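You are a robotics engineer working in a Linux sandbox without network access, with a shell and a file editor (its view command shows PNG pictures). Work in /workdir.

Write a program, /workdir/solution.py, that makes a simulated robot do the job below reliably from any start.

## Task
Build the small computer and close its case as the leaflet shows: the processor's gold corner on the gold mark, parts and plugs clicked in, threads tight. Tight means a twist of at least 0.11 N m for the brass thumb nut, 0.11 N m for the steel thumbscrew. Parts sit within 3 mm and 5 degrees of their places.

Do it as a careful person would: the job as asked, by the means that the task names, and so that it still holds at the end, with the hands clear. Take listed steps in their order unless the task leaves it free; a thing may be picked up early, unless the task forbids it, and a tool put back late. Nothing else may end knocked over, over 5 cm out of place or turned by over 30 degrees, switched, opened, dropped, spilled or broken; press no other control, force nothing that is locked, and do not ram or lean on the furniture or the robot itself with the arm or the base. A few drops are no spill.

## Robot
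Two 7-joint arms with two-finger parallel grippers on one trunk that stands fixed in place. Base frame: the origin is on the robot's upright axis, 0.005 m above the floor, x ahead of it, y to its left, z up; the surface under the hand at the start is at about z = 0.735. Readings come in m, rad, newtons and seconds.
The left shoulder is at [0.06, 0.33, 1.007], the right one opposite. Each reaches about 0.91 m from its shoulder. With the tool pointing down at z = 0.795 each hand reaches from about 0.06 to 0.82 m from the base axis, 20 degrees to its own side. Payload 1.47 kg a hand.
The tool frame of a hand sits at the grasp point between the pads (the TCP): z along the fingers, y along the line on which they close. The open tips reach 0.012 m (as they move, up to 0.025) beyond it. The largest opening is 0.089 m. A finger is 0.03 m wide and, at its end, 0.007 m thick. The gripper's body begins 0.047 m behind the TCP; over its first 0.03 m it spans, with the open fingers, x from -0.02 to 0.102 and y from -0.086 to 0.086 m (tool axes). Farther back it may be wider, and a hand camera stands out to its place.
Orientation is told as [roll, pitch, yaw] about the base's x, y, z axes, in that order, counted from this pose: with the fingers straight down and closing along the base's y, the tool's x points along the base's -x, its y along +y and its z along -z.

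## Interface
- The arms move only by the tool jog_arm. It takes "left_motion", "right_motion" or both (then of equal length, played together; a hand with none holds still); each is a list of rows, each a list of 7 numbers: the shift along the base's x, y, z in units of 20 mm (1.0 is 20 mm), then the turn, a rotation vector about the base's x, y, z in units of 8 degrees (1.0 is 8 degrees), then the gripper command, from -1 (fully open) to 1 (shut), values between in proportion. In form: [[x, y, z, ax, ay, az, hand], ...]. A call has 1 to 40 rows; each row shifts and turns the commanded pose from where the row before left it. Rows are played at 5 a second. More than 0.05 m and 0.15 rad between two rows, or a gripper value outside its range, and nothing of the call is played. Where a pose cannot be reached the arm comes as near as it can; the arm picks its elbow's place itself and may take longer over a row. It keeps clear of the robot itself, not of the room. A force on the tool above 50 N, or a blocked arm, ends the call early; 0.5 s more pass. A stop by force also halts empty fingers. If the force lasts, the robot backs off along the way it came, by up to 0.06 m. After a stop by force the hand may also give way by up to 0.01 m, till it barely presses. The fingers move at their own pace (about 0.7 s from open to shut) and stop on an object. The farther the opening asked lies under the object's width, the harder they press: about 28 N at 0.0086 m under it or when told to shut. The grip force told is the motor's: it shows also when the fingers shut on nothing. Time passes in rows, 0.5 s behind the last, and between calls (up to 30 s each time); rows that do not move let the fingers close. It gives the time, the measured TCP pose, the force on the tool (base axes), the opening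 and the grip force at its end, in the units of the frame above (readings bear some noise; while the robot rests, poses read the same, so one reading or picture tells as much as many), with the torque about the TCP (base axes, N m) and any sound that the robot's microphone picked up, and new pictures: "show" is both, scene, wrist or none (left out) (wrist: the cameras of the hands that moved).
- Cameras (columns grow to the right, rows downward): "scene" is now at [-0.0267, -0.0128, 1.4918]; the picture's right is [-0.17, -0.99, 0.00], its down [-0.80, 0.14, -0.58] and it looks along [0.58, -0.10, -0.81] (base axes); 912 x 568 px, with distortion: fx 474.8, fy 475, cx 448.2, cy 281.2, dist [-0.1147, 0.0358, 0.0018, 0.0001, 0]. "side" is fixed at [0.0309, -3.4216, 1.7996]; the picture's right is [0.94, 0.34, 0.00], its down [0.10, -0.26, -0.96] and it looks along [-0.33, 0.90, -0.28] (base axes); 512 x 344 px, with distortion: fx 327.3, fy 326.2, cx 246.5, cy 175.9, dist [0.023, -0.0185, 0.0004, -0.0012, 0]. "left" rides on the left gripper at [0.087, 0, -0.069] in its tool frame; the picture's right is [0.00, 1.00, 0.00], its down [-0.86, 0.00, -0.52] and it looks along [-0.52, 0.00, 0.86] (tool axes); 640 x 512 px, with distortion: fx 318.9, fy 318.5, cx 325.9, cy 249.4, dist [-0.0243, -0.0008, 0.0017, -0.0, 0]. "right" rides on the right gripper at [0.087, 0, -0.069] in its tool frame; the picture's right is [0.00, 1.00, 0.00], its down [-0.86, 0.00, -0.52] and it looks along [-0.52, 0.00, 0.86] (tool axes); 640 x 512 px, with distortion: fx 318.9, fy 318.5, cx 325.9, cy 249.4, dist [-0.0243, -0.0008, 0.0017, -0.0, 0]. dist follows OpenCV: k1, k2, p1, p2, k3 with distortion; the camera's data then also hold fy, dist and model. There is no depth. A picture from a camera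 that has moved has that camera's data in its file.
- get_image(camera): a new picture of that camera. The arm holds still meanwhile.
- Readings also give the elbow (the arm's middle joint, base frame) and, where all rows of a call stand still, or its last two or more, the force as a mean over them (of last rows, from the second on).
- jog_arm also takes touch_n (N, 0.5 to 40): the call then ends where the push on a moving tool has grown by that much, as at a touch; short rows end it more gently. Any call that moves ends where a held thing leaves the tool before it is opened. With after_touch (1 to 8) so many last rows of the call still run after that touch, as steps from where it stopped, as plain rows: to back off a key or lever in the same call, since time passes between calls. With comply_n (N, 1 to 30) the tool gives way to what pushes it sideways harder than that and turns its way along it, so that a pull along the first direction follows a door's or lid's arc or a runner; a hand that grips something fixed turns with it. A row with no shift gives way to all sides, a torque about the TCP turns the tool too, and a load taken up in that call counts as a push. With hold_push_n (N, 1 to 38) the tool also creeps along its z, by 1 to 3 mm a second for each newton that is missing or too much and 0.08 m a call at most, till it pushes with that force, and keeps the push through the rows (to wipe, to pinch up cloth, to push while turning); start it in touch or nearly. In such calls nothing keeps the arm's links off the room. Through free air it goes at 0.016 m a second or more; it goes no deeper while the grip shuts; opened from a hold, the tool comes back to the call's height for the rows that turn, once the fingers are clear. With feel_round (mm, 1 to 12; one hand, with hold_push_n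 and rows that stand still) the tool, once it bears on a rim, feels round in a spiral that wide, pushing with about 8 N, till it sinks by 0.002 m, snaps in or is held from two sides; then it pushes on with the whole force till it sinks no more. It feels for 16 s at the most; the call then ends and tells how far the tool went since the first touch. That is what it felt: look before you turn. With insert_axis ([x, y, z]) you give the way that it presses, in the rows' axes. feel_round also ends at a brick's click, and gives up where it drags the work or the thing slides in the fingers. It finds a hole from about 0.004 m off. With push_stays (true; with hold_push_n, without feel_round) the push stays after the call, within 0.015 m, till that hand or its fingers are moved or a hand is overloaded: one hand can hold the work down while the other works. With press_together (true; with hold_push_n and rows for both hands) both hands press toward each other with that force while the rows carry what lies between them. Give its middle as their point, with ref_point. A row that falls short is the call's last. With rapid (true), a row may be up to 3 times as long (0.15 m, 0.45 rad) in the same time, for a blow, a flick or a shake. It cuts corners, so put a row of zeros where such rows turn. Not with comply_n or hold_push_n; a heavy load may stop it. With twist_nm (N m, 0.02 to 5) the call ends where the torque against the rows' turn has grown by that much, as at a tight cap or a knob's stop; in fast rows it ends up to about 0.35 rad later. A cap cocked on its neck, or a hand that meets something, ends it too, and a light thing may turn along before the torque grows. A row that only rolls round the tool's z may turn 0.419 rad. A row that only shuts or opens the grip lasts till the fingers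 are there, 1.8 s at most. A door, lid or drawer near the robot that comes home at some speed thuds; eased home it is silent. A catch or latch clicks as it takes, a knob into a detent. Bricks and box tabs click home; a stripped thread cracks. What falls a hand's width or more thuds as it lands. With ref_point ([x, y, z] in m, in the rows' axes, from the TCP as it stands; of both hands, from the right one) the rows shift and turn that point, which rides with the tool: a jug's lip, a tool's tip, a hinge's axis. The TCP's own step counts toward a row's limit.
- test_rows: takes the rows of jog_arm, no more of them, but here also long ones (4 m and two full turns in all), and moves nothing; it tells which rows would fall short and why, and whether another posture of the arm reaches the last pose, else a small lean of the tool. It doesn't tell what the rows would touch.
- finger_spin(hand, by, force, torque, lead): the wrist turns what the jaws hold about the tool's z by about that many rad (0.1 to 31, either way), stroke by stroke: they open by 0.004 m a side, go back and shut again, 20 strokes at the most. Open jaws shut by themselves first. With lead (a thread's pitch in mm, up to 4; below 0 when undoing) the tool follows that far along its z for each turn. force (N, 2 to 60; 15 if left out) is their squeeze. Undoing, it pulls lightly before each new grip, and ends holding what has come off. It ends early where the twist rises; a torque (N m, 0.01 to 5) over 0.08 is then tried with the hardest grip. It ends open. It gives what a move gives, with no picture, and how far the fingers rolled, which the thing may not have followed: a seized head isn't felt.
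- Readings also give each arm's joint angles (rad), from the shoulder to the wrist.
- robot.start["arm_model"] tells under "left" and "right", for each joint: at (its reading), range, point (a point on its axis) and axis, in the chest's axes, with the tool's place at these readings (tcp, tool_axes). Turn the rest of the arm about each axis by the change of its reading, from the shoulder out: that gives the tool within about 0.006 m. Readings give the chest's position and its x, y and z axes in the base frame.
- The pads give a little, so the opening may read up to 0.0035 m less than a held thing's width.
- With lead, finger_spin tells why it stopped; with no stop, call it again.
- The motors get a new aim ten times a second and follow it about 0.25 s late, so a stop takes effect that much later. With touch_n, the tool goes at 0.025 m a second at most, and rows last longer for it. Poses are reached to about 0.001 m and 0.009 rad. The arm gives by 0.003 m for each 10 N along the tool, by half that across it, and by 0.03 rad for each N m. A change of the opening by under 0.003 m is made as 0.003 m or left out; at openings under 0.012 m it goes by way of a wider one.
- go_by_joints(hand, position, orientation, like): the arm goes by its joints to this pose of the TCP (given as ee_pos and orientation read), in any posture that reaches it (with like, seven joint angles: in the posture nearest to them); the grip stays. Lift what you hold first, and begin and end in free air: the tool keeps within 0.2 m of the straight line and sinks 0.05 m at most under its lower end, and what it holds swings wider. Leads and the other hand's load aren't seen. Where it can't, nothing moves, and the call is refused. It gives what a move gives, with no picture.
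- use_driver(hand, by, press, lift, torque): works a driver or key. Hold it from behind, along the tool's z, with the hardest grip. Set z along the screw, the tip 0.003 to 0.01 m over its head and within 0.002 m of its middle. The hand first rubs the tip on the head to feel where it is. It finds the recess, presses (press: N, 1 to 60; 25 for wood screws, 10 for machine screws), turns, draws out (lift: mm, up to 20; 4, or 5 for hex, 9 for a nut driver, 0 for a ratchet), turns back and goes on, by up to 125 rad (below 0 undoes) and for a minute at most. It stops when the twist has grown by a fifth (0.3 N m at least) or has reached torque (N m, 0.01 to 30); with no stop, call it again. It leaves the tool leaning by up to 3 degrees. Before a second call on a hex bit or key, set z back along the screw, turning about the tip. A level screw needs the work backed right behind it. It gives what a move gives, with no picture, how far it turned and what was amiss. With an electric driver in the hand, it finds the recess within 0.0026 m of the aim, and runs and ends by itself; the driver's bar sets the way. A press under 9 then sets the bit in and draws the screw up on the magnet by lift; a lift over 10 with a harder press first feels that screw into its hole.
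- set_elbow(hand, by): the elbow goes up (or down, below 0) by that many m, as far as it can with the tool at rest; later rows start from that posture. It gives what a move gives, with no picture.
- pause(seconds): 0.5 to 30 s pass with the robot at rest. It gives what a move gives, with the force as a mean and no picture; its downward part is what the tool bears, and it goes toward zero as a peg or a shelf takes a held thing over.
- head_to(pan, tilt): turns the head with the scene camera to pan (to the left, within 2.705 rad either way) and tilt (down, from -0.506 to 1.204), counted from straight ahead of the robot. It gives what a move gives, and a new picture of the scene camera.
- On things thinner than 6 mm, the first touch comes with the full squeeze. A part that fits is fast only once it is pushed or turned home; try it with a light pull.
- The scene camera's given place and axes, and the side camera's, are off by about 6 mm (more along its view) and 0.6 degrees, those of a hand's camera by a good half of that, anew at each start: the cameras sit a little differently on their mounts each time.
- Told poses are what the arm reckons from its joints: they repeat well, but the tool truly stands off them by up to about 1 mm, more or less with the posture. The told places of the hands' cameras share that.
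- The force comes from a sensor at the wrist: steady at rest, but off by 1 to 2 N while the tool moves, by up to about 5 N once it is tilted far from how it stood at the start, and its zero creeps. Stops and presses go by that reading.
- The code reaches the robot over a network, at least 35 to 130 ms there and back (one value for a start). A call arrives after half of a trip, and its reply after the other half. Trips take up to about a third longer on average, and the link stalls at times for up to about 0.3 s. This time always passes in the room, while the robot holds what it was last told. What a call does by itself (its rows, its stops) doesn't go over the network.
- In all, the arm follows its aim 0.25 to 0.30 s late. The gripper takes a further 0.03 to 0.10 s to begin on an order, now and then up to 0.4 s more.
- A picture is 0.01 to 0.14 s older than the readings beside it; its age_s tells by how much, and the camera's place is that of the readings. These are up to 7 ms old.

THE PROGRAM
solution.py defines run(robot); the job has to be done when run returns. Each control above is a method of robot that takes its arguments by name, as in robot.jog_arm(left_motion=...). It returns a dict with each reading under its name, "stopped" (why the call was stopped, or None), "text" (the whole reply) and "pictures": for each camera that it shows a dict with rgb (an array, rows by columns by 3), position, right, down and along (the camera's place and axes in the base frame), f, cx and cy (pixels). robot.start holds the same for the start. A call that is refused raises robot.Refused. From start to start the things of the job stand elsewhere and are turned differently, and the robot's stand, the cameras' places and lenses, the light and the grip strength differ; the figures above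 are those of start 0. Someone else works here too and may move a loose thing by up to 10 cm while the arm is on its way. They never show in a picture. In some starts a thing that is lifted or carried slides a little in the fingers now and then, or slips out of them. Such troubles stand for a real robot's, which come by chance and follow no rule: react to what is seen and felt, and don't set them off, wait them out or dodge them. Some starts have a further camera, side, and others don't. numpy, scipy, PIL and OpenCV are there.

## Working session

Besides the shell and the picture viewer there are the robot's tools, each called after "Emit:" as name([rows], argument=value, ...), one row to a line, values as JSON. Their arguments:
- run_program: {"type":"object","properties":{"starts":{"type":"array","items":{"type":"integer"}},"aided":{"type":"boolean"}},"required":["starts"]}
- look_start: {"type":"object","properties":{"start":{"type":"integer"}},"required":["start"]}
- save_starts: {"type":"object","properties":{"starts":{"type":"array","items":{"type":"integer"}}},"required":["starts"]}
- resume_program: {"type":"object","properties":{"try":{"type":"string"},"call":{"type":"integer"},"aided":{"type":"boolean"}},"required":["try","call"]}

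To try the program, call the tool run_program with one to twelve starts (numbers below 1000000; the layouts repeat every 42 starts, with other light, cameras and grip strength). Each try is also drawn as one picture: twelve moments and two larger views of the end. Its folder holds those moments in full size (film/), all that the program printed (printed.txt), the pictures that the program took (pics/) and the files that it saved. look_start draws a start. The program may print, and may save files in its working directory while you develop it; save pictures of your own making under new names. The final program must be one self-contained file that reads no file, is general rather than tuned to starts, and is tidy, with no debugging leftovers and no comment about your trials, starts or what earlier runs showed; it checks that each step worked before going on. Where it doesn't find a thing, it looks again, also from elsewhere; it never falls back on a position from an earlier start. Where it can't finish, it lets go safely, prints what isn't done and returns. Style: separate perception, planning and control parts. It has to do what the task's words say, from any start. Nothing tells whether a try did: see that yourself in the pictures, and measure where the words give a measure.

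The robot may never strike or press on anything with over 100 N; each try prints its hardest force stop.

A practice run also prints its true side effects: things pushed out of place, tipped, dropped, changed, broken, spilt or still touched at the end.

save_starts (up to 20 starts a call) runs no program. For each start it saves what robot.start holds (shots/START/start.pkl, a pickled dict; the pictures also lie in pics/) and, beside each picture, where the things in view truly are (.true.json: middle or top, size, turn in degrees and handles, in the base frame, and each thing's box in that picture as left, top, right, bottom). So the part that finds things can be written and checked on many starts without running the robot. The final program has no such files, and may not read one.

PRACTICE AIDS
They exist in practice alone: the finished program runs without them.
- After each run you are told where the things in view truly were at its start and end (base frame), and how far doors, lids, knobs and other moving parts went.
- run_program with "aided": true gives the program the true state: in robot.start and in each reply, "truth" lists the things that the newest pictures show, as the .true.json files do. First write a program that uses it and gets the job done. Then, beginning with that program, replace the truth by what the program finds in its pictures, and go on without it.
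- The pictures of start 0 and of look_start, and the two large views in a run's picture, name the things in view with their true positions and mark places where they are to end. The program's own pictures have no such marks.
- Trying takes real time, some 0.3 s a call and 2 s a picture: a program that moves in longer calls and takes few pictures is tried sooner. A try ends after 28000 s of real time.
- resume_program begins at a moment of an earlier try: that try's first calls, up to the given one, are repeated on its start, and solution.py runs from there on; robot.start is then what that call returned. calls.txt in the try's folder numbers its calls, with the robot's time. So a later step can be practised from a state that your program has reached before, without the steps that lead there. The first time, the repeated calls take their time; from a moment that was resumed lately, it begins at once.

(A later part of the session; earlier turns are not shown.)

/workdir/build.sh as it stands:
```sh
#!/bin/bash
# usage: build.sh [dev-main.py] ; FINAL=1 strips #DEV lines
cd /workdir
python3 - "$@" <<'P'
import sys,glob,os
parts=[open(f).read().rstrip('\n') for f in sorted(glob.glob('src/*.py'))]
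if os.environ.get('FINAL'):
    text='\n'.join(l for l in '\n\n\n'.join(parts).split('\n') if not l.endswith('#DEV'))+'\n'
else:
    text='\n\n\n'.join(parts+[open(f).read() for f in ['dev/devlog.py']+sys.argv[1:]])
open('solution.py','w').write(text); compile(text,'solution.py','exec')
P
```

```bash
cd /workdir; python3 - <<'P'
sol=open('solution.py').read()
t=sol[42424+10649+3:59025-3]
open('src/ee_trace.py','w').write(t+'\n')
P
./build.sh dev/exp.py; cmp solution.py solution_backup_1647.py && echo SAME; mkdir -p backups; tar czf backups/src_1850.tgz src dev/*.py dev/*.sh; cat src/s_skills.py
```

```text
SAME
ATTEMPTS = 16
LEEWAY = 1.8 * MM  # how well the height of a held part is known
TIGHT = 0.16       # N m
LEAD_PULL = 8      # N, the most that a plug may pull on its lead
LEAST_STROKES, MOST_STROKES, STROKE_ANGLES = 6, 60, np.linspace(0, STROKE, 15)
CASE_GRIP, CASE_DRAW = pinch((-112, -25, 19), -Z, X, 2)[0], 0.037
BOARD_TOUCH = pinch((-78, 35, BOARD_TOP), -Z, Y, 0)[0]
CELL_ROLLS = [20 * DEG] * 22  # the round cell clicks in only one way up
WIDE_STATIONS = (-0.15, -0.5), (0.15, -0.17), (0.15, 0.17), (-0.15, 0.5)  # camera places, as shares of its height
CLOSE_STATIONS = (-0.1, -0.2), (-0.1, 0.2), (0.2, 0)


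@dataclass
class Overview:
    """A hand's views of the bench from when a part still lay at a pose."""
    part: Part = None
    T: np.ndarray = None
    hand: Hand = None
    views: list = ()
    lifted: bool = False


class Builder:
    """The skills of the two hands. Each one checks its result and raises Failed if that is amiss."""

    def __init__(self, robot):
        readings = dict(robot.start)
        self.hands = [Hand(robot, side, readings) for side in ("left", "right")]
        self.scene = Scene(parts_in_order())
        self.planner = Planner(self.scene, self.hands)
        self.search_distances = itertools.cycle((0.38, 0.3, 0.5))
        self.overview, self.case_drawn = Overview(), False

    def look(self, hand):
        return hand.look(self.planner.partner(hand))

    def look_at_case(self, *hands):
        """A view by each hand, with the arms' errors taken out by the look of the case."""
        for hand in hands:
            hand.correct(inverse(hand.error))
        views = [self.look(hand) for hand in hands]
        for hand, view, change in zip(hands, views, self.scene.anchor(views)):
            hand.correct(change)
            view.correct(change)
        return views

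    def rise(self, hand):
        """Lifts a hand until it is clear of everything."""
        clear = self.planner.way_up(hand)
        if gap(clear, hand.aim)[0] > 0:
            hand.glide(clear, rest=0)

    def go(self, hand, *poses):
        """Brings a hand to the first pose from above, in a posture that suits the later ones too."""
        self.rise(hand)
        if not self.planner.partner(hand).part:
            self.park(self.planner.partner(hand))
        route = self.planner.route(hand, poses)
        if not route:
            self.park(hand)
            route = self.planner.route(hand, poses)
        if not route:
            self.planner.failures.append((hand, poses[:2][-1]))
            raise Failed(f"the {hand.side} arm has no free way")
        hand.swing(*route)
        if gap(hand.aim, poses[0])[0] > 0.003:
            hand.glide(poses[0])

    def carry(self, hand, goal, then):
        """Takes the held part to a goal, from where the tool will go on through other poses."""
        self.park(self.planner.partner(hand))
        way = self.planner.carrying(hand.part, hand.part.T, goal)
        if not way:
            return self.go(hand, goal @ hand.grip.T, *then)
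        hand.glide(*(T @ hand.grip.T for T in way), pace=0.08, **({} if hand.part.meeting is None else {"touch_n": LEAD_PULL}))

    def is_parked(self, hand):
        return gap(hand.T, self.planner.parking(hand))[0] < 0.03

    def park(self, hand):
        if not self.is_parked(hand):
            self.rise(hand)
            hand.swing(*self.planner.route(hand, [self.planner.parking(hand)]) or ())

    def prepare_to_view(self, hand):
        self.park(self.planner.partner(hand))
        self.rise(hand)
        hand.set_opening(0)

    def view_from(self, hand, target, sights):
        """A view from the first of some sights that the hand gets to, in a list that is empty if it gets to none."""
        self.rise(hand)
        route = self.planner.route_to_see(hand, target, sights)
        hand.swing(*route)
        return [self.look(hand)] if route else []

    def view_from_above(self, hand, target, distance):
        sights = [(bearing(180, tilt), distance + further, [bearing(side)])
                  for further in (0, 0.06) for tilt in (0, 15, 30) for side in (0, -50, 50)]
        return self.view_from(hand, target, sights)

    def view_bench(self, hand, distance=0.45):
        """Views of the hand's half of the bench."""
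        self.prepare_to_view(hand)
        inner, outer = (0.1, 0.4) if hand.side == "left" else (-0.16, -0.42)
        return [view for x, y in ((-0.17, outer), (0.14, outer), (0.19, inner), (-0.17, inner))
                for view in self.view_from_above(hand, apply(self.scene.case.T, (x, y, 0)), distance)]

    def view_case(self, hand):
        """Views of the case from all sides."""
        yaw, side, views = yaw_of(self.scene.case.T) / DEG, 1 if hand.side == "left" else -1, []
        for azimuth, tilt, toward in ((180, 30, 60), (90, 30, 0), (0, 15, 0), (-90, 15, -90), (150, 30, -135)):
            sights = [(bearing(yaw + side * azimuth, tilt * share), distance, [bearing(yaw + side * toward * share)])
                      for share in (1, 0.6) for distance in (0.27, 0.31, 0.35, 0.39)]
            views += self.view_from(hand, apply(self.scene.case.T, (0, 0.02, 0.02)), sights)
        return views

    def view_under_hood(self, hand):
        """Views into the open side of the hood, while that stands on the bench."""
        T = self.scene.hood.T
        sights = [(bearing(yaw_of(T) / DEG, tilt), distance, [-Z, T[:3, 1], -T[:3, 1]]) for tilt in (55, 40) for distance in (0.32, 0.42)]
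        return [view for y in (-0.09, 0.09) if not self.scene.hood.seated for view in self.view_from(hand, apply(T, (0.05, y, 0)), sights)]

    def view_touching(self, hand):
        """A view of the case while the finger tips touch its board: it ties the camera to the fingers."""
        T = self.scene.case.T @ BOARD_TOUCH.T
        self.go(hand, backward(T, 0.012), T)
        touched = hand.touch(-Z * 0.02, 2.5, 0.006)
        view = self.look(hand)
        view.touch = apply(hand.T, Z * tip_reach(0)) if touched else None
        return view

    def survey(self):
        """Finds the case, calibrates both cameras on it and finds everything else."""
        left, scene = self.hands[0], self.scene
        self.park(self.hands[1])
        left.set_opening(0)
        if not any(scene.find_case(self.view_from_above(left, np.array((x, y, BENCH_HEIGHT)), 0.45))
                   for x, y in ((0.52, 0.05), (0.6, -0.05), (0.42, 0), (0.55, 0.15))):
            raise Failed("the case was not found")
        views = [view for hand in self.hands for view in self.view_bench(hand) + self.view_case(hand)]
        if not scene.calibrate(views, (7, 7, 8), (0.3, 0.3, 2)):
            raise Failed("the cameras could not be calibrated")
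        if not scene.find_fixtures(views):
            views += [view for hand in self.hands for view in self.view_bench(hand, 0.55)]
            if not scene.find_fixtures(views):
                raise Failed("the hood or a holder was not found")
        scene.calibrate(views + [self.view_touching(hand) for hand in self.hands[::-1]], 1.5, 0.2)
        for part in sorted(scene.parts, key=lambda part: -np.prod(part.bounds.half)):
            if part.T is None:
                scene.find(part, views)
            elif part.shape is PROCESSOR:
                scene.orient(part, views)

    def view_round(self, point, height, stations=CLOSE_STATIONS, hand=None):
        """Views from stations above and round a place on the bench, by the nearer hand unless one is named."""
        hand = hand or self.hands[int(point[1] < 0)]
        self.prepare_to_view(hand)
        return [view for place in point[:2] + height * np.array(stations)
                for view in self.view_from_above(hand, np.r_[place, self.scene.level], height)]

    def take_overview(self, hand, part):
        """Looks at the bench before a part is first lifted, so that the part can be traced if it falls."""
        last = self.overview
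        if part is self.scene.hood:
            self.overview = Overview()
        elif last.part is not part or not last.lifted and np.any(np.greater(gap(last.T, part.T), (0.006, 0.2))):
            views = self.view_round((part.centre + self.scene.case.centre) / 2, 0.45, WIDE_STATIONS, hand)
            self.overview = Overview(part, part.T, hand, views)

    def find_in(self, part, views, trace=None):
        """Finds a part in some views, after a closer look if they leave a doubt; tells whether it was found."""
        merit = self.scene.find(part, views, trace)
        if LEAST_MERIT < merit < SURE_MERIT:
            merit = self.scene.find(part, views + self.view_round(part.centre, 0.24 + part.size), trace)
        return merit > LEAST_MERIT

    def track_down(self, part):
        """Looks for a part where the bench has changed since the overview; tells whether it was found."""
        hand, pairs = self.overview.hand, []
        self.prepare_to_view(hand)
        for earlier in self.overview.views:
            route = self.planner.reach(hand).route(hand.joints, earlier.joints, hand.trail)
            if route:
                hand.swing(*route)
                pairs.append((self.look(hand), earlier))
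        trace = Trace(part, self.overview.T, pairs, self.scene.bench.placed, self.scene.scenery(part))
        views = [view for view, _ in pairs] + [view for spot in trace.spots for view in self.view_round(spot, 0.28 + part.size)]
        note_trace(self, part, pairs, views)  #DEV
        return self.find_in(part, views, trace)

    def search(self, part, views=()):
        """Looks for a part that is not where it was thought to be: by its trace, round that place, then all over the bench."""
        part.home, part.origin = part.home or part.origin, None
        scene, views = self.scene, list(views)
        if self.overview.part is part and self.overview.lifted and self.track_down(part):
            return
        if part.T is not None:
            views += self.view_round(part.centre, 0.33 + part.size)
            if part is scene.hood and not part.home and scene.find_near(part, [flat_pose(*part.T[:2, 3], scene.level, yaw_of(part.T))], 90, views):
                part.astray = False
                return
            if scene.find(part, views) > SURE_MERIT:
                return
        distance = next(self.search_distances)
        views += [view for hand in self.hands for view in self.view_bench(hand, distance) + self.view_under_hood(hand)]
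        part.astray = not self.find_in(part, views)
        if part.astray:
            part.misses.clear()
            raise Failed(f"the {part.name} was not found")

    def confirm_neighbours(self, part):
        """Looks whether the loose parts beside a part lie where they were seen; those that do not are forgotten."""
        near = [other for other in self.scene.loose_parts() if other is not part and other.placed.distance(part.centre) < part.size + 0.03]
        views = near and self.view_round(part.centre, 0.28 + part.size)
        for other in near:
            if self.scene.follow_resting(other, views) < 0.35 or other.placed.clearance(part.placed) < -0.004:
                other.T = None
        return all(other.T is not None for other in near)

    def back_off(self, hand, part, reason):
        """Gives up a grasp, and notes that it failed."""
        self.planner.failures.append((hand, hand.aim))
        part.misses.append(part.T)
        part.astray = True
        hand.jog([backward(hand.aim, APPROACH)], touch_n=7)
        raise Failed(reason)

    def grasp(self, stance, part):
        """Goes in along the fingers, shuts them and checks that they hold the part."""
        hand, T = stance.hand, stance.tool(part.T)
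        hand.glide(stance.tool(part.T, 0.035), rest=0)
        for deeper in (0, 0.002):
            if hand.touch((stance.tool(part.T, -deeper) - hand.aim)[:3, 3], 6, 0.02) and gap(hand.T, T)[0] > 0.003:
                self.back_off(hand, part, "the fingers met something")
            hand.set_opening(0)
            if max(-0.004, MM - stance.grip.width) < hand.width - stance.grip.width < 0.002:
                break
            hand.set_opening(stance.opening)
        else:
            self.back_off(hand, part, "the fingers missed it")
        centred = twist_between(T, hand.T) * (1, 0, 1, 0, 1, 0)
        hand.part, hand.grip, hand.fumbles = part, Grip(twisted(stance.grip.T, centred), stance.grip.width), 0
        part.origin, part.home = part.home, None

    def lift(self, hand, height):
        """Lifts the held part with a light pull. If it does not come, it is on its thread already or else it is let go."""
        part, low = hand.part, hand.aim
        part.engaged = False
        if hand.jog([shift(z=height) @ low], touch_n=14)["stopped"]:
            hand.jog([low], pace=0.03)
            part.engaged = part.pitch and self.scene.is_in_place(part, 0.008, 0.4)
            if not part.engaged:
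                hand.let_go(min(hand.width + 0.008, WIDEST))
                self.back_off(hand, part, f"the {part.name} is caught")

    def pick(self, part, plan):
        """Picks a part up after a close look, in the stance that `plan` gives; tells that stance."""
        views = []
        for least_support, leeway in ((0.46, 0.004), (0.42, 0.004), (0, 0.006), (0, 0.012)):
            if part.T is None or part.astray:
                self.search(part, views)
            stance, planned = plan(), part.T
            if stance is None:
                part.astray = True
                part.misses.append(part.T)
                if not part.home and part is not self.scene.hood and self.confirm_neighbours(part):
                    self.drag(part)
                self.planner.graze = min(self.planner.graze + 0.5 * MM, 2 * MM)
                raise Failed(f"the fingers have no room to take the {part.name}")
            hand, T = stance.hand, stance.tool(part.T)
            log("  pick", hand.side, [*part.grips, *part.spare_grips, stance.grip].index(stance.grip), "cost %.2f width %.1f open %.1f" % (stance.cost, stance.grip.width * 1e3, stance.opening * 1e3), pp(T))  #DEV
            self.take_overview(hand, part)
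            self.rise(hand)
            hand.set_opening(stance.opening)
            self.go(hand, backward(T, APPROACH), T, *stance.later)
            views = [self.look(hand)]
            part.astray = self.scene.follow_resting(part, views) <= least_support * (not part.home)
            if not part.astray and np.all(np.less(gap(planned, part.T), (leeway, 0.15))):
                self.grasp(stance, part)
                self.overview.lifted, self.planner.graze = True, 0.0
                self.lift(hand, 0.01 if stance.later else 0.03)
                return stance
        raise Failed(f"it could not be told where the {part.name} lies")

    def lay_down(self, hand):
        """Lowers the held part until it touches, and lets it go."""
        hand.touch(-Z * 0.25, 2.5, 0.008)
        hand.let_go(min(hand.grip.width + 0.014, WIDEST))
        hand.jog([backward(hand.aim, APPROACH)], touch_n=7)
< truncated lines 292-361 >
...ance.hand)

    def move_from_case(self, screw):
        """Sets a screw aside if it would be hard to get at beside the closed case."""
        planner, hood = self.planner, self.scene.hood
        now, later = (planner.picking_cost(screw, T) for T in (hood.T, self.scene.case.T @ hood.seat))
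        if later > SET_ASIDE_COST + 1 and now <= later + 1 or later > max(CRAMPED_COST, now + 1):
            any_grip = dict.fromkeys(planner.costs_to_seat(screw), 0)
            self.set_aside(self.pick(screw, lambda: planner.picking(screw, any_grip)).hand)

    def make_room(self, part):
        """Clears the way to a part. Before the hood goes on, that is tried for the screws."""
        if part is not self.scene.hood:
            self.locate(self.scene.hood)
            self.locate(part)
            self.move_hood_from(part)
        elif part.attempts < 0.7 * ATTEMPTS:
            for screw in self.scene.parts[-2:]:
                self.locate(screw)
                self.move_from_case(screw)

    def see_held(self, hand, views):
        """Finds how the part sits in the fingers, if the views show that; the cell mirrors its surroundings and cannot be told there."""
        if hand.part.shape is not CELL:
            self.scene.follow(hand.part, views, (1, 0.4, 1), (0.5, 2, 0.5), hand.T @ shift(z=0.015))
        if hand.part.shape is MEMORY and len(views) > 1:
            self.scene.orient(hand.part, views, 2)
        hand.grip = Grip(inverse(hand.part.T) @ hand.T, hand.grip.width)

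    def hand_over(self, giver, costs):
        """Passes the held part to the other hand, or sets it aside if that cannot take it."""
        part, taker = giver.part, self.planner.partner(giver)
        self.see_held(giver, [self.look(giver)])
        takings = sorted(self.planner.takings(part, giver, giver.grip, costs), key=lambda taking: taking.cost)[:6]
        meetings = [(*self.planner.meeting(giver, taking), taking) for taking in takings]
        meeting, cost, taking = min(meetings, key=lambda option: option[1] + option[2].cost, default=(None, np.inf, None))
        if not np.isfinite(cost):
            self.set_aside(giver)
            return self.planner.failures.append((giver, giver.aim))
        log("  hand over", (*part.grips, *part.spare_grips).index(taking.grip), "cost %.2f + %.2f" % (taking.cost, cost), pp(meeting @ giver.grip.T), pp(taking.tool(meeting)))  #DEV
        self.carry(giver, meeting, [meeting @ giver.grip.backed(APPROACH)])
        self.rise(taker)
        taker.set_opening(taking.opening)
        later = self.planner.carrying(part, part.T, self.scene.case.T @ part.seat)
        self.go(taker, taking.tool(part.T, 0.035) @ shift(z=-0.075), *map(taking.tool, [part.T, *later]))
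        taker.glide(taking.tool(part.T, 0.035))
        if part.shape is not CELL:
            self.scene.follow(part, [self.look(taker)], 1.2, 1.5)
        self.grasp(taking, part)
        giver.let_go(min(giver.grip.width + GIVING_SLACK, WIDEST))
        giver.jog([backward(giver.aim, 2 * APPROACH)])
        if part.shape is PROCESSOR:
            self.scene.orient(part, [self.look(taker)])
            taker.grip = Grip(inverse(part.T) @ taker.T, taker.grip.width)

    def line_up(self, hand, place):
        """Brings the held part close over its place in the case, as both cameras see it."""
        part, watcher = hand.part, self.planner.partner(hand)
        self.rise(watcher)
        watcher.set_opening(0)
        watcher.swing(*self.planner.route_to_watch(hand))
        log("  watch", "NOWATCH" * int(self.is_parked(watcher)))  #DEV
        for _ in range(3):
            self.see_held(hand, self.look_at_case(hand, watcher))
            error = twist_between(self.scene.case.T @ place, part.T)
            log("  over seat", tw(self.scene.case.T @ place, part.T))  #DEV
            if gap(self.scene.case.T @ place, part.T)[1] > 45 * DEG:
                raise Failed(f"the {part.name} is held the wrong way round")
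            if np.hypot(*error[:2]) < 0.003 and np.linalg.norm(error[3:5]) < 3 * DEG:
                break
            hand.glide(shift(z=part.depth + HOVER) @ self.scene.case.T @ place @ hand.grip.T)
        hand.glide(shift(z=part.depth + 0.002) @ self.scene.case.T @ place @ hand.grip.T, pace=0.02, rest=2)

    def lower(self, hand, seat, zero):
        """Lowers the held part until it rests in its seat. Where it sticks it is wiggled ever wider; past the rim it is also pushed."""
        part, home = hand.part, seat @ hand.grip.T
        rim, floor = home[2, 3] + part.depth - LEEWAY, home[2, 3] + part.rest + part.drop + LEEWAY
        lowest, free = np.inf, True
        for radius in np.array((0, 0.6, 1.2, 1.8, 2.6)) * MM:
            if radius:
                hand.wiggle(shift(z=(hand.T - home)[2, 3]) @ home, radius)
                free, lowest = hand.T[2, 3] < lowest - 0.8 * MM, min(lowest, hand.T[2, 3])
                log("  wiggled %.1f" % (radius * 1e3), tw(seat, part.T), hand._reading("moment"))  #DEV
                hand.ease()
            if free and lowest > floor:
                hand.touch(Z * ((home - hand.T)[2, 3] - 0.003), 3, 0.006 + part.depth / 20)
                lowest = min(lowest, hand.T[2, 3])
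                log("  down?", tw(seat, part.T))  #DEV
            if part.clicks and lowest < rim + MM * bool(radius):
                lowest = min(lowest, self.press(hand, zero, home[2, 3] - 0.002, 22))
            if hand.clicked or lowest < floor and (radius > MM or lowest < rim and part.meeting is None and part.shape is not SCREW):
                return
        hand.glide(shift(z=part.depth + HOVER) @ home, pace=0.03)
        raise Failed(f"the {part.name} did not go into its seat")

    def press(self, hand, zero, floor, most):
        """Presses down, harder step by step, until there is a click or the tool has sunk to a height; tells how low it got."""
        force = 7
        while force <= most and not hand.clicked and hand.T[2, 3] > floor:
            before = hand.T[2, 3]
            hand.bear_down(force, zero)
            log("    pressed", force, hand.force - zero, hand._reading("moment"), "sank %.1f" % ((before - hand.T[2, 3]) * 1e3), "over floor %.1f" % ((hand.T[2, 3] - floor) * 1e3), hand.clicked)  #DEV
            force += 5 * (hand.T[2, 3] > before - 1.2 * MM)
        lowest = hand.T[2, 3]
        hand.ease()
        return lowest

    def roll(self, hand, seat, angle):
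        """Turns the cell by an angle in its holder."""
        middle = seat @ shift(*hand.part.middle)
        upright = min((seat @ grip.T for grip in hand.part.grips[2:]), key=lambda T: gap(T, hand.T)[1])
        back, forth = (middle @ turn(X * side * angle / 2) @ inverse(middle) @ upright for side in (-1, 1))
        hand.set_opening(0.012)
        hand.glide(back, rest=0)
        if not hand.clicked:
            hand.set_opening(0)
            hand.glide(shift(z=0.004) @ back, shift(z=0.004) @ forth)

    def click_in(self, hand, seat, zero):
        """Presses the held part home and tells whether it clicked. If not, it must rest squarely and be fit for a press on its top."""
        part = hand.part
        for angle in itertools.takewhile(lambda _: not hand.clicked, [0] + CELL_ROLLS * (part.shape is CELL)):
            if angle:
                self.roll(hand, seat, angle)
            self.press(hand, zero, hand.T[2, 3] - 0.006, part.most)
        if not hand.clicked:
            part.T = resting = shift(z=part.rest) @ seat
            self.see_held(hand, [self.look(each) for each in self.hands])
            if not part.presses or np.any(np.greater(gap(resting, part.T), (0.0025, 3.5 * DEG))):
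                hand.touch(Z * part.depth, 5, 0.01)
                hand.ease()
                if not hand.clicked:
                    raise Failed(f"the {part.name} did not click in")
        return hand.clicked

    def withdraw(self, hand, part):
        """Lifts the opened fingers off a part. A plug's lead may hang on them, so they first slide out from under it."""
        if part.meeting is None:
            return hand.glide(shift(z=0.04) @ hand.aim, pace=0.05)
        low = hand.aim
        for x, y in ((-20, 0), (-35, 0), (-35, -6), (10, 0), (-45, 0)):
            hand.jog([shift(*self.scene.case.T[:3, :3] @ (x, y, 3) * MM) @ low], touch_n=7)
            if not hand.touch(Z * 0.06, 4, 0.025):
                return
            hand.jog([shift(z=low[2, 3] - hand.aim[2, 3]) @ hand.aim], touch_n=7)
        raise Stuck("the lead is caught on the fingers")

    def press_home(self, part):
        """Clicks in a part that rests in its seat, with the finger tips on its top; tells whether it clicked."""
        stance = self.planner.pressing(part)
        if stance is None:
            return False
        hand, T = stance.hand, stance.tool(self.scene.case.T @ part.seat)
        self.rise(hand)
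        hand.set_opening(stance.grip.width)
        self.go(hand, shift(z=0.012) @ T, T)
        zero, hand.clicked = hand.force, False
        hand.touch(-Z * 0.015, 3, 0.01)
        log("  top at", tw(T, hand.T))  #DEV
        if (hand.T - T)[2, 3] < part.rest + 2 * LEEWAY:
            self.press(hand, zero, hand.T[2, 3] - 0.007, part.most)
        hand.glide(shift(z=0.03) @ hand.aim, pace=0.05)
        return hand.clicked

    def start_thread(self, hand):
        """Turns the held part onto its thread, and tries with a light pull whether that holds it."""
        hand.jog([hand.loaded(hand.part.T @ turn(-Z * angle) @ hand.grip.T, 3 * Z) for angle in STROKE_ANGLES])
        hand.ease()
        low = hand.aim
        if not hand.touch(Z * 0.008, 4, 0.01):
            raise Failed(f"the {hand.part.name} did not take its thread")
        hand.jog([low], pace=0.03)

    def screw_down(self, hand, seat):
        """Starts the thread, then turns stroke by stroke with a new grip on its axis; tells whether it ran down and ended tight."""
        part = hand.part
        self.park(self.planner.partner(hand))
        self.start_thread(hand)
        log("  started", tw(seat, part.T))  #DEV
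        axes = [facing(seat[:3, 2], side * hand.T[:3, 0], seat[:3, 3]) for side in (1, -1)]
        axis, grip = min(itertools.product(axes, part.grips), key=lambda pair: gap(pair[0] @ pair[1].T, hand.T)[1] + 0.01 * pair[1].cost)
        arc, stops = [axis @ turn(Z * angle) @ grip.T for angle in STROKE_ANGLES], []
        log("  centre by", tw(hand.T, arc[0]))  #DEV
        while len(stops) < MOST_STROKES and stops[-2:] != [True, True]:
            hand.set_opening(grip.width + 0.008)
            hand.glide(*(T for T in arc if gap(T, arc[-1])[1] < gap(hand.T, arc[-1])[1]), rest=0)
            hand.set_opening(0)
            m0 = hand._reading("moment")  #DEV
            stops.append(hand.jog(arc[-2::-1], rest=0, twist_nm=TIGHT)["short"])
            log("  stroke", len(stops), stops[-1], "turned %.2f" % gap(hand.T, arc[-1])[1], "F", hand.force, "M", m0, hand._reading("moment") - m0)  #DEV
        hand.let_go(grip.width + 0.008)
        return LEAST_STROKES * (not part.engaged) < len(stops) < MOST_STROKES

    def check_seat(self, part, place):
        """Whether a part that was let go is seen to lie in its place."""
        views = self.look_at_case(*(hand for hand in self.hands if not self.is_parked(hand)))
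        part.T = self.scene.case.T @ place
        support = self.scene.follow(part, views, 1, 1)
        if part.shape is PROCESSOR:
            self.scene.orient(part, views)
        log("  RESULT", part.name, tw(self.scene.case.T @ place, part.T))  #DEV
        return support > 0.4 and self.scene.is_in_place(part)

    def put_in(self, stance):
        """Sets the held part into its seat, fastens it there and checks that."""
        hand, part, case = stance.hand, stance.hand.part, self.scene.case
        place = part.seat @ stance.twin
        log("  seat", "cost %.2f open %.1f" % (stance.cost, stance.opening * 1e3), pp(case.T @ place @ hand.grip.T))  #DEV
        if not part.engaged:
            self.carry(hand, shift(z=part.depth + HOVER) @ case.T @ place, [stance.tool(case.T @ part.seat), *stance.later])
            self.line_up(hand, place)
        seat, zero, hand.clicked, part.origin = case.T @ place, hand.force, False, ("case", shift(z=part.rest / 2) @ place)
        if not part.engaged:
            self.lower(hand, seat, zero)
        log("  FELT", part.name, tw(seat, part.T))  #DEV
        part.seated = self.screw_down(hand, seat) if part.pitch else part.clicks and self.click_in(hand, seat, zero)
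        hand.let_go(min(stance.opening, hand.grip.width + 0.012))
        self.withdraw(hand, part)
        in_place = self.check_seat(part, place)
        if not part.rest:
            part.seated = in_place
        elif part.clicks and not hand.clicked:
            part.seated = False
            part.seated = self.press_home(part)
        if not part.seated:
            part.astray = True
            raise Failed(f"the {part.name} is not fast in its seat")
        self.park(self.planner.partner(hand))

    def take_stock(self, part):
        """Makes sure of what the hands hold after a failure, and of where a part is."""
        for hand in self.hands:
            if hand.part:
                hand.fumbles += 1
                hand.set_opening(0)
                self.lift(hand, 0.01)
            if hand.part and (hand.part is not part or hand.fumbles > (2 if self.planner.is_free(part) else ATTEMPTS)):
                self.set_aside(hand)
        if any(hand.part for hand in self.hands):
            part.astray = False
        elif not part.seated and (part.T is None or part.astray):
            self.search(part)
            part.seated = not part.rest and self.scene.is_in_place(part)

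    def bring_in(self, part):
        """Takes a part to its seat, from where it lies or from the hand that has it."""
        if not any(hand.part for hand in self.hands):
            self.make_room(part)
        costs = self.planner.costs_to_seat(part)
        for _ in range(5):
            hand = next((hand for hand in self.hands if hand.part), None) or self.pick(part, lambda: self.planner.picking(part, costs)).hand
            stance = self.planner.seating(part, hand, hand.grip)
            if stance:
                return self.put_in(stance)
            self.hand_over(hand, costs)
        raise Failed(f"no grip was found that can seat the {part.name}")

    def install(self, part):
        part.attempts += 1
        self.take_stock(part)
        if not part.seated:
            self.bring_in(part)
        part.home, part.astray = ("case", self.scene.nearest_place(part)), False
        self.scene.move(self.scene.case, self.scene.case.T)
        self.planner.failures.clear()

    def stand_clear(self):
        """Lays down whatever is still held and takes both hands away."""
        for hand in self.hands:
            if hand.part:
                self.set_aside(hand)
        for hand in self.hands:
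            self.park(hand)
```

```bash
cd /workdir; cat src/r_hand.py src/t_job.py dev/devlog.py dev/exp.py dev/full.py
```

```text
# ======================================================================================
# Control: the hands, and the skills built from their moves
# ======================================================================================

TOOL_DOWN = pose(np.diag([-1.0, 1.0, -1.0]))


class Failed(Exception):
    """A step did not work out."""


class Refusal(Failed):
    """The robot would not make a move."""


class Stuck(Exception):
    """A hand cannot get free, so the arms must not move any more."""


class Hand:
    """One arm with its gripper and camera. Both hands share the robot's latest readings."""

    def __init__(self, robot, side, readings):
        self.robot, self.side, self.readings = robot, side, readings
        chest = pose(Rotation.from_matrix(np.array(readings["chest axes"]).T).as_matrix(), readings["chest position"])
        self.kinematics = Kinematics(robot.start["arm_model"][side], chest)
        self.mount, self.error = np.eye(4), np.eye(4)
        self.aim, self.opening = self.T, self.width
        self.part, self.grip, self.fumbles = None, None, 0
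        self.clicked, self.trail = False, collections.deque(maxlen=8)

    def _reading(self, name):
        return np.array(self.readings[f"{self.side}_{name}"], float)

    @property
    def T(self):
        told = pose(Rotation.from_euler("xyz", self._reading("orientation")).as_matrix(), self._reading("ee_pos"))
        return self.error @ told @ TOOL_DOWN

    @property
    def joints(self):
        return self._reading("joint angles")

    @property
    def force(self):
        return self._reading("force")

    @property
    def width(self):
        return float(np.clip(self._reading("width"), 0, WIDEST))

    @property
    def load(self):
        """The box round the held part, in the tool's frame."""
        return self.part.bounds.at(inverse(self.grip.T)) if self.part else None

    @property
    def placed(self):
        return gripper_shape(self.width + bool(self.part) * MM).at(self.T)

    def correct(self, change):
        """Takes in by how much the tool truly stands off its reading; that holds until the arm swings elsewhere."""
        self.error, self.aim = rigid(change @ self.error), rigid(change @ self.aim)
        if self.part:
            self.part.T = self.T @ inverse(self.grip.T)

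    def _call(self, control, aim=None, **arguments):
        """Runs a control. The robot goes on from `aim`, or from where the tool is if the call ended early."""
        try:
            reply = getattr(self.robot, control)(**arguments)
        except self.robot.Refused as refusal:
            log("REFUSED", self.side, control, self.joints, {k: np.array(v) for k, v in arguments.items()}, self.readings["left_joint angles"], self.readings["right_joint angles"])  #DEV
            raise Refusal(f"the robot refused a move: {refusal}") from refusal
        self.readings.update(reply)
        reply["short"] = bool(reply["stopped"]) or any("out of reach" in name for name in reply)
        self.aim = self.T if aim is None or reply["short"] else aim
        if self.part:
            self.part.T = self.T @ inverse(self.grip.T)
        heard = str(reply.get("heard"))
        self.clicked = heard.rfind("snap") > heard.rfind("pop") or self.clicked and "pop" not in heard
        log_call(self, control, aim, arguments, reply)  #DEV
        if self.part and self.width < 0.5 * MM:
            self.part.astray, self.part = True, None
            raise Failed("it slipped out of the fingers")
        if self.part and self.width < self.grip.width - 6 * MM:
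            self.grip, self.fumbles = Grip(self.grip.T, self.width), np.inf
            raise Failed("it has twisted in the fingers")
        return reply

    def jog(self, targets, pace=0.2, rest=1, **options):
        """Moves straight through the poses at a pace in m/s, then rests for some rows."""
        grip, rows, before = float(np.clip(1 - self.opening / (WIDEST / 2), -1, 1)), [], self.aim
        for T in targets:
            step = step_between(before, T)
            count = int(np.ceil(max(np.linalg.norm(step[:3]) / (0.2 * pace), np.linalg.norm(step[3:]) / 0.12, 1e-6)))
            rows += [[*(step / count / np.repeat((0.02, 8 * DEG), 3)).tolist(), grip]] * count
            before = T
        rows += [[0.0] * 6 + [grip]] * rest
        for first in range(0, len(rows), 40):
            reply = self._call("jog_arm", before, **{f"{self.side}_motion": rows[first:first + 40]}, **options)
            if reply["short"]:
                break
        return reply

    def glide(self, *targets, **options):
        """Moves straight through free air."""
        if self.jog(targets, **options)["short"]:
            raise Failed(f"the {self.side} hand was stopped on its way")

    def swing(self, *route, halvings=4):
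        """Goes through postures by the joints. With a load the robot refuses some wide swings; those are made in halves."""
        for joints in route:
            self.correct(inverse(self.error))
            start, T = self.joints, self.kinematics.forward(joints)[0][0]
            orientation = Rotation.from_matrix((T @ TOOL_DOWN)[:3, :3]).as_euler("xyz")
            try:
                if self._call("go_by_joints", T, hand=self.side, position=T[:3, 3].tolist(),
                              orientation=orientation.tolist(), like=joints.tolist())["short"]:
                    raise Failed(f"the {self.side} arm was stopped on its way")
                self.trail.append(start)
            except Refusal:
                if not halvings:
                    raise
                self.swing((start + joints) / 2, joints, halvings=halvings - 1)

    def touch(self, step, force, pace):
        """Goes on by a step, up to a touch; tells whether there was one."""
        return self.jog([shift(*step) @ self.aim], pace, touch_n=force)["short"]

    def loaded(self, T, force):
        """The aim at which the springy arm stands at a pose with that much more force on the tool."""
        return stepped(T, -self.kinematics.give(self.joints) @ force)

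    def wiggle(self, T, radius):
        """Circles round a pose, out to a radius and back, while pressing down lightly."""
        ways = [min(1, 3 * share, 3 - 3 * share) * bearing(1080 * share) for share in np.linspace(0, 1, 25)]
        self.jog([self.loaded(shift(*radius * way) @ T, 3.5 * Z - 1.5 * way) for way in ways], rest=2)

    def bear_down(self, force, zero):
        """Presses straight down with about that force."""
        self.jog([self.loaded(self.aim, force * Z + zero - self.force)], pace=0.02, rest=2)

    def ease(self):
        """Takes all force off without moving."""
        self.jog([self.T], pace=0.04, rest=2)

    def set_opening(self, opening):
        if abs(opening - self.opening) > MM:
            self.opening = opening
            self.jog([])

    def let_go(self, opening):
        self.part = None
        self.set_opening(opening)

    def look(self, partner):
        picture = self.robot.get_image(camera=self.side)["pictures"][self.side]
        view = View(picture, self.mount, Shape.join([self.placed, partner.placed]), self.joints)
        view.told = self.error @ view.told
        save_view(view, self)  #DEV
        return view
SETBACKS = Failed, ValueError, IndexError, cv2.error  # the last three come of views that show nothing of use


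def persist(skill, *arguments):
    """Tries a skill until it works; if it never does, the last failure stands."""
    for attempts_left in reversed(range(ATTEMPTS)):
        try:
            return skill(*arguments)
        except SETBACKS:
            log("FAILED", traceback.format_exc(0 if isinstance(sys.exc_info()[1], Failed) else 9).strip())  #DEV
            if not attempts_left:
                raise


def run(robot):
    builder = Builder(robot)
    try:
        try:
            persist(builder.survey)
            for part in builder.scene.parts:
                persist(builder.install, part)
        except SETBACKS as failure:
            print(f"Gave up, as {failure}.")
        persist(builder.stand_clear)
    except (*SETBACKS, Stuck) as failure:
        print(f"The hands stay where they are, as {failure}.")
    missing = [part.name for part in builder.scene.parts if not part.seated]
    print(f"Not done: {', '.join(missing)}." if missing else "The computer is built and its case is closed.")
import pickle, time, traceback, os, sys
cv2.setNumThreads(1)
LOG=open('log.txt','w')
np.set_printoptions(precision=2,suppress=True,linewidth=200,legacy='1.25')
def log(*a): print(*a,file=LOG,flush=True)
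NCALL=[0]; TAG=['survey']
PLAIN=('time','stopped','text','pictures','short','truth','chest position','chest axes','head pan, tilt')
def pp(T): return np.r_[T[:3,3]*1e3,Rotation.from_matrix(T[:3,:3]).as_euler('xyz',degrees=True)].round(1)
def tw(A,B): return (twist_between(A,B)*np.repeat((1e3,1/DEG),3)).round(2)
def log_call(hand,control,aim,arguments,reply):
    NCALL[0]+=1
    extra={k:v for k,v in reply.items() if k not in PLAIN and not k.startswith(('left_','right_','stopped','stops so')) and 'joints allow' not in k}
    opts={k:v for k,v in arguments.items() if k not in('hand','position','orientation','like','insert_axis') and 'motion' not in k}
    if 'like' in arguments and np.abs(hand.joints-arguments['like']).max()>0.12: extra['UNLIKE']=(hand.joints-arguments['like']).round(2).tolist()
    log('      #%d t=%.1f'%(NCALL[0],reply['time']),hand.side[0].upper(),control[:3],opts or '','p',(hand.T[:3,3]*1e3).round(1),'err',None if aim is None else ((hand.T-aim)[:3,3]*1e3).round(1),'F',hand.force.round(1),'w %.1f'%(hand.width*1e3),(reply['stopped'] or '').replace('the force on the tool changed by as much as was asked','TOUCH').split('; the commanded')[0],extra or '',*(['q',hand.joints] if 'like' in arguments else []))
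def save_view(v,hand):
    NCALL[0]+=1; v.n=NCALL[0]
    pickle.dump(dict(touch=None,rgb=v.rgb,told=v.told,K=v.K,dist=v.dist,tool=hand.T,width=hand.width,side=hand.side,q=hand.joints,tag=TAG[0],blinds=[getattr(v.blinds,n) for n in Shape.FIELDS]),open('v_%03d_%s_%s.pkl'%(NCALL[0],hand.side,TAG[0]),'wb'))
def note_fit(scene,part,fit,views):
    if views: pickle.dump(dict(part=part.name,guess=part.T,T=fit.T,views=[(v.n,v.T) for v in views],things=[t.T for t in scene.things]),open('f_%03d_%s%s.pkl'%(NCALL[0],TAG[0],'' if isinstance(part,Part) else '_holder'),'wb'))
def note_trace(B,part,pairs,views):
    pickle.dump(dict(part=part.name,former=B.overview.T,pairs=[(a.n,b.n) for a,b in pairs],views=[v.n for v in views],things=[(t.T,getattr(t,'home',None),getattr(t,'seated',0),t.misses) for t in B.scene.things]),open('t_%03d_%s.pkl'%(NCALL[0],TAG[0]),'wb'))
ONLY={62:'hood thumbscrew',65:'hood thumbscrew',56:'hood thumbscrew',60:'proc cooler thumb_nut'}; ATTEMPTS=6; SKIP=True; SEED=1
def run(robot):
    N=int(os.getcwd().split('start')[-1]); B=Builder(Tap(robot)); known='/workdir/known/%d.pkl'%N
    if SKIP and os.path.exists(known):
        M,F=pickle.load(open(known,'rb'))
        for h in B.hands: h.mount[:]=M[h.side]
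        for t,T in zip(B.scene.things,F): t.T=T
        for h in B.hands: B.park(h)
    else:
        persist(B.survey); pickle.dump(({h.side:h.mount for h in B.hands},[t.T for t in B.scene.things]),open(known,'wb'))
    pickle.dump(({h.side:h.mount for h in B.hands},B.scene.case.T),open('cal.pkl','wb')); pickle.dump([t.T for t in B.scene.things],open('found.pkl','wb'))
    pickle.dump({k:v for k,v in robot.start.items() if k!='pictures'},open(known.replace('.pkl','_start.pkl'),'wb'))
    log('survey cpu',time.process_time())
    for part in B.scene.parts:
        if spec(N,part) is None: continue
        TAG[0]=part.name.replace(' ','-'); log('PART',part.name,'cpu %.0f'%time.process_time()); before(B,part,N)
        try: persist(B.install,part)
        except Stuck as x: print('STUCK',part.name); [B.look(h) for h in B.hands]; return
        except Exception as x:
            print('FAILED',part.name,repr(x)[:80]); log('GAVE UP',traceback.format_exc())
            for h in B.hands:
                if h.part:
                    B.look(h)
                    if part.meeting is not None: return
                    try: persist(B.set_aside,h)
                    except Failed: h.let_go(h.width+0.01); h.jog([shift(z=0.05)@h.aim]); part.T=None
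    persist(B.stand_clear); log('END cpu',time.process_time())
def spec(N,part): return next((o for o in ONLY[N].split() if o.split('!')[0].replace('_',' ') in part.name),None)
class Tap:
    def __init__(s,r): s.r=r
    def __getattr__(s,k): return getattr(s.r,k)
    def get_image(s,**k):
        d=s.r.get_image(**k)
        if d.get('truth'): pickle.dump(d['truth'],open('u_%03d.pkl'%(NCALL[0]+1),'wb'))
        return d
ARM={}; ASIDE=set(); _lift,_swing,_put=Builder.lift,Hand.swing,Builder.put_in
def armed(h): return (ARM.get(h.part) or [0])[0]
def drop(h):
    p=h.part; log('DROP',p.name,pp(h.T)); ARM[p].pop(0)
    h.set_opening(min(h.width+0.008,WIDEST)); h.jog([],rest=2); h.set_opening(0)
def lift(B,h,height):
    _lift(B,h,height); m=armed(h)
    if m<0: h.jog([shift(z=-m)@h.aim],touch_n=7) if h.part.meeting is not None else h.glide(shift(z=-m)@h.aim); drop(h)
def swing(h,*route,**k):
    m=armed(h)
    if m>0 and route:
        way=[h.joints,*route]; x=m*len(route); i=int(x); _swing(h,*way[1:i+1],way[i]+(way[i+1]-way[i])*(x-i)); drop(h)
    _swing(h,*route,**k)
def put(B,st):
    p=st.hand.part
    if p not in ASIDE: return _put(B,st)
    B.set_aside(st.hand); B.search(p); p.seat=inverse(B.scene.case.T)@p.T; p.seated=True
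Builder.lift,Hand.swing,Builder.put_in=lift,swing,put
def before(B,part,N):
    o=spec(N,part); r=np.random.default_rng([SEED,N,B.scene.parts.index(part)])
    if '~' in o: ASIDE.add(part)
    ARM[part]=[-r.uniform(0.002,0.02) if part.meeting is not None else -r.uniform(0.001,0.1) if r.random()<0.45 or part is B.scene.hood else r.uniform(0.1,0.9) for _ in range(o.count('!'))]
def _wrap():
    N=int(os.getcwd().split('start')[-1]); sv,ins=Builder.survey,Builder.install
    def survey(B):
        sv(B); M={h.side:h.mount for h in B.hands}; F=[t.T for t in B.scene.things]
        pickle.dump((M,B.scene.case.T),open('cal.pkl','wb')); pickle.dump(F,open('found.pkl','wb'))
        pickle.dump((M,F),open('known.pkl','wb')); pickle.dump({k:v for k,v in B.hands[0].robot.start.items() if k!='pictures'},open('known_start.pkl','wb'))
    def install(B,part):
        TAG[0]=part.name.replace(' ','-'); log('PART',part.name,'cpu %.0f'%time.process_time()); return ins(B,part)
    Builder.survey,Builder.install=survey,install
_wrap()
```

```bash
cd /workdir; sed -n 285,365p src/s_skills.py; cat dev/l.sh dev/q.sh dev/keep.sh dev/rep.py
```

```text
    def lay_down(self, hand):
        """Lowers the held part until it touches, and lets it go."""
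        hand.touch(-Z * 0.25, 2.5, 0.008)
        hand.let_go(min(hand.grip.width + 0.014, WIDEST))
        hand.jog([backward(hand.aim, APPROACH)], touch_n=7)

    def set_aside(self, hand):
        """Lays the held part down in a free place on the bench, a plug in its berth, or else where it is."""
        part, planner, case = hand.part, self.planner, self.scene.case.T
        if planner.is_free(part):
            self.rise(hand)
            T = planner.free_place(hand)
            if T is not None:
                self.go(hand, shift(z=0.015) @ T @ hand.grip.T, T @ hand.grip.T)
        elif part.meeting is not None:
            way = planner.carrying(part, part.T, case @ part.meeting) if gap(part.T, case @ part.berth)[0] > 0.03 else []
            way += [shift(z=0.008) @ case @ part.berth] * planner.can_lay(hand, case @ part.berth)
            hand.jog([T @ hand.grip.T for T in way], touch_n=LEAD_PULL)
        log("  set aside", pp(hand.T))  #DEV
        self.lay_down(hand)
        part.astray, part.origin = True, None

    def drag(self, part):
        """Drags a loose part toward the open, with the finger tips pressed lightly on its top."""
        stance = self.planner.dragging(part)
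        if stance:
            hand, T = stance.hand, stance.tool(part.T)
            step = (stance.later[0] - T)[:3, 3]
            log("  nudge", hand.side, pp(T), step * 1e3)  #DEV
            self.rise(hand)
            hand.set_opening(0)
            self.go(hand, backward(T, 0.02), T, *stance.later)
            zero = hand.force
            if hand.touch(T[:3, 2] * 0.026, 2.5, 0.01):
                hand.bear_down(4, zero)
                hand.touch(step, 8, 0.02)
                part.T = shift(*step) @ part.T
            hand.jog([backward(hand.aim, APPROACH)], touch_n=7)

    def draw_case(self):
        """Slides the case a little toward the robot, by its front wall."""
        hand, case = self.hands[1], self.scene.case
        T, self.case_drawn, self.overview = case.T @ CASE_GRIP.T, True, Overview()
        log("  draw case")  #DEV
        self.rise(hand)
        hand.set_opening(0.014)
        self.go(hand, backward(T, 0.035), T)
        self.look_at_case(hand)
        if not hand.touch((T - hand.aim)[:3, 3], 6, 0.02):
            hand.set_opening(0)
            hand.jog([case.T @ shift(x=-CASE_DRAW) @ CASE_GRIP.T], pace=0.02)
            hand.ease()
            self.scene.move(case, case.T @ shift(x=(hand.T - T)[:3, 3] @ case.T[:3, 0]))
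            hand.set_opening(0.014)
        hand.glide(backward(hand.aim, APPROACH))
        self.scene.follow(case, self.view_case(hand), (2, 2, 0), (0, 0, 0.7))

    def locate(self, part):
        """Makes sure of where a part lies, and draws the case off it if it is caught behind that."""
        hood = self.scene.hood
        if part.T is None or part.astray:
            self.search(part)
        if self.scene.is_behind_case(part) and not (self.case_drawn or hood.seated):
            if self.planner.picking_cost(part, hood.T) > DESPERATE_COST:
                self.draw_case()

    def move_hood_from(self, part):
        """Moves the hood if it stands over a part or too close to it."""
        planner, hood = self.planner, self.scene.hood
        if not hood.seated and HOOD_BULK.at(hood.T).distance(part.centre) < 0.12:
            cost = planner.picking_cost(part, hood.T)
            if cost > (DESPERATE_COST if part.home else CRAMPED_COST - 1) and cost > planner.picking_cost(part, shift(y=-1) @ hood.T) + 1:
                stance = self.pick(hood, lambda: planner.hood_removal(part))
                stance.hand.glide(*stance.later, pace=0.08)
                self.lay_down(stance.hand)

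    def move_from_case(self, screw):
        """Sets a screw aside if it would be hard to get at beside the closed case."""
        planner, hood = self.planner, self.scene.hood
        now, later = (planner.picking_cost(screw, T) for T in (hood.T, self.scene.case.T @ hood.seat))
#!/bin/bash
# l.sh run start from to [width]
sed -n "$3,$4p" /workdir/runs/$1_start$2/log.txt | sed 's/  */ /g; s/\[ /[/g; s/ \]/]/g; s/stopped in row [0-9]* ([a-z]* hand)://; s/touch_n/tn/' | cut -c1-${5:-150}
#!/bin/bash
# q.sh run start from to [width]: without calls and sweeps
sed -n "$3,$4p" /workdir/runs/$1_start$2/log.txt | grep -v "^ *#\|swept\|spots\|stroke\|anchor" | sed 's/  */ /g; s/\[ /[/g; s/ \]/]/g; s/<run_path>.Failed: //' | cut -c1-${5:-130}
#!/bin/bash
# copies the surveys of a run into known/
for d in /workdir/runs/$1_start*; do n=${d##*start}; [ -f $d/known.pkl ] && cp $d/known.pkl /workdir/known/$n.pkl && cp $d/known_start.pkl /workdir/known/${n}_start.pkl; done
def rep(f,a,b):
    f='/workdir/'+f; s=open(f).read(); assert s.count(a)==1,(f,a,s.count(a)); open(f,'w').write(s.replace(a,b))
def between(f,a,b,new):
    f='/workdir/'+f; s=open(f).read(); assert s.count(a)==1,(f,a,s.count(a)); i=s.index(a); j=s.index(b,i+1) if b else len(s); open(f,'w').write(s[:i]+new+s[j:])
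```

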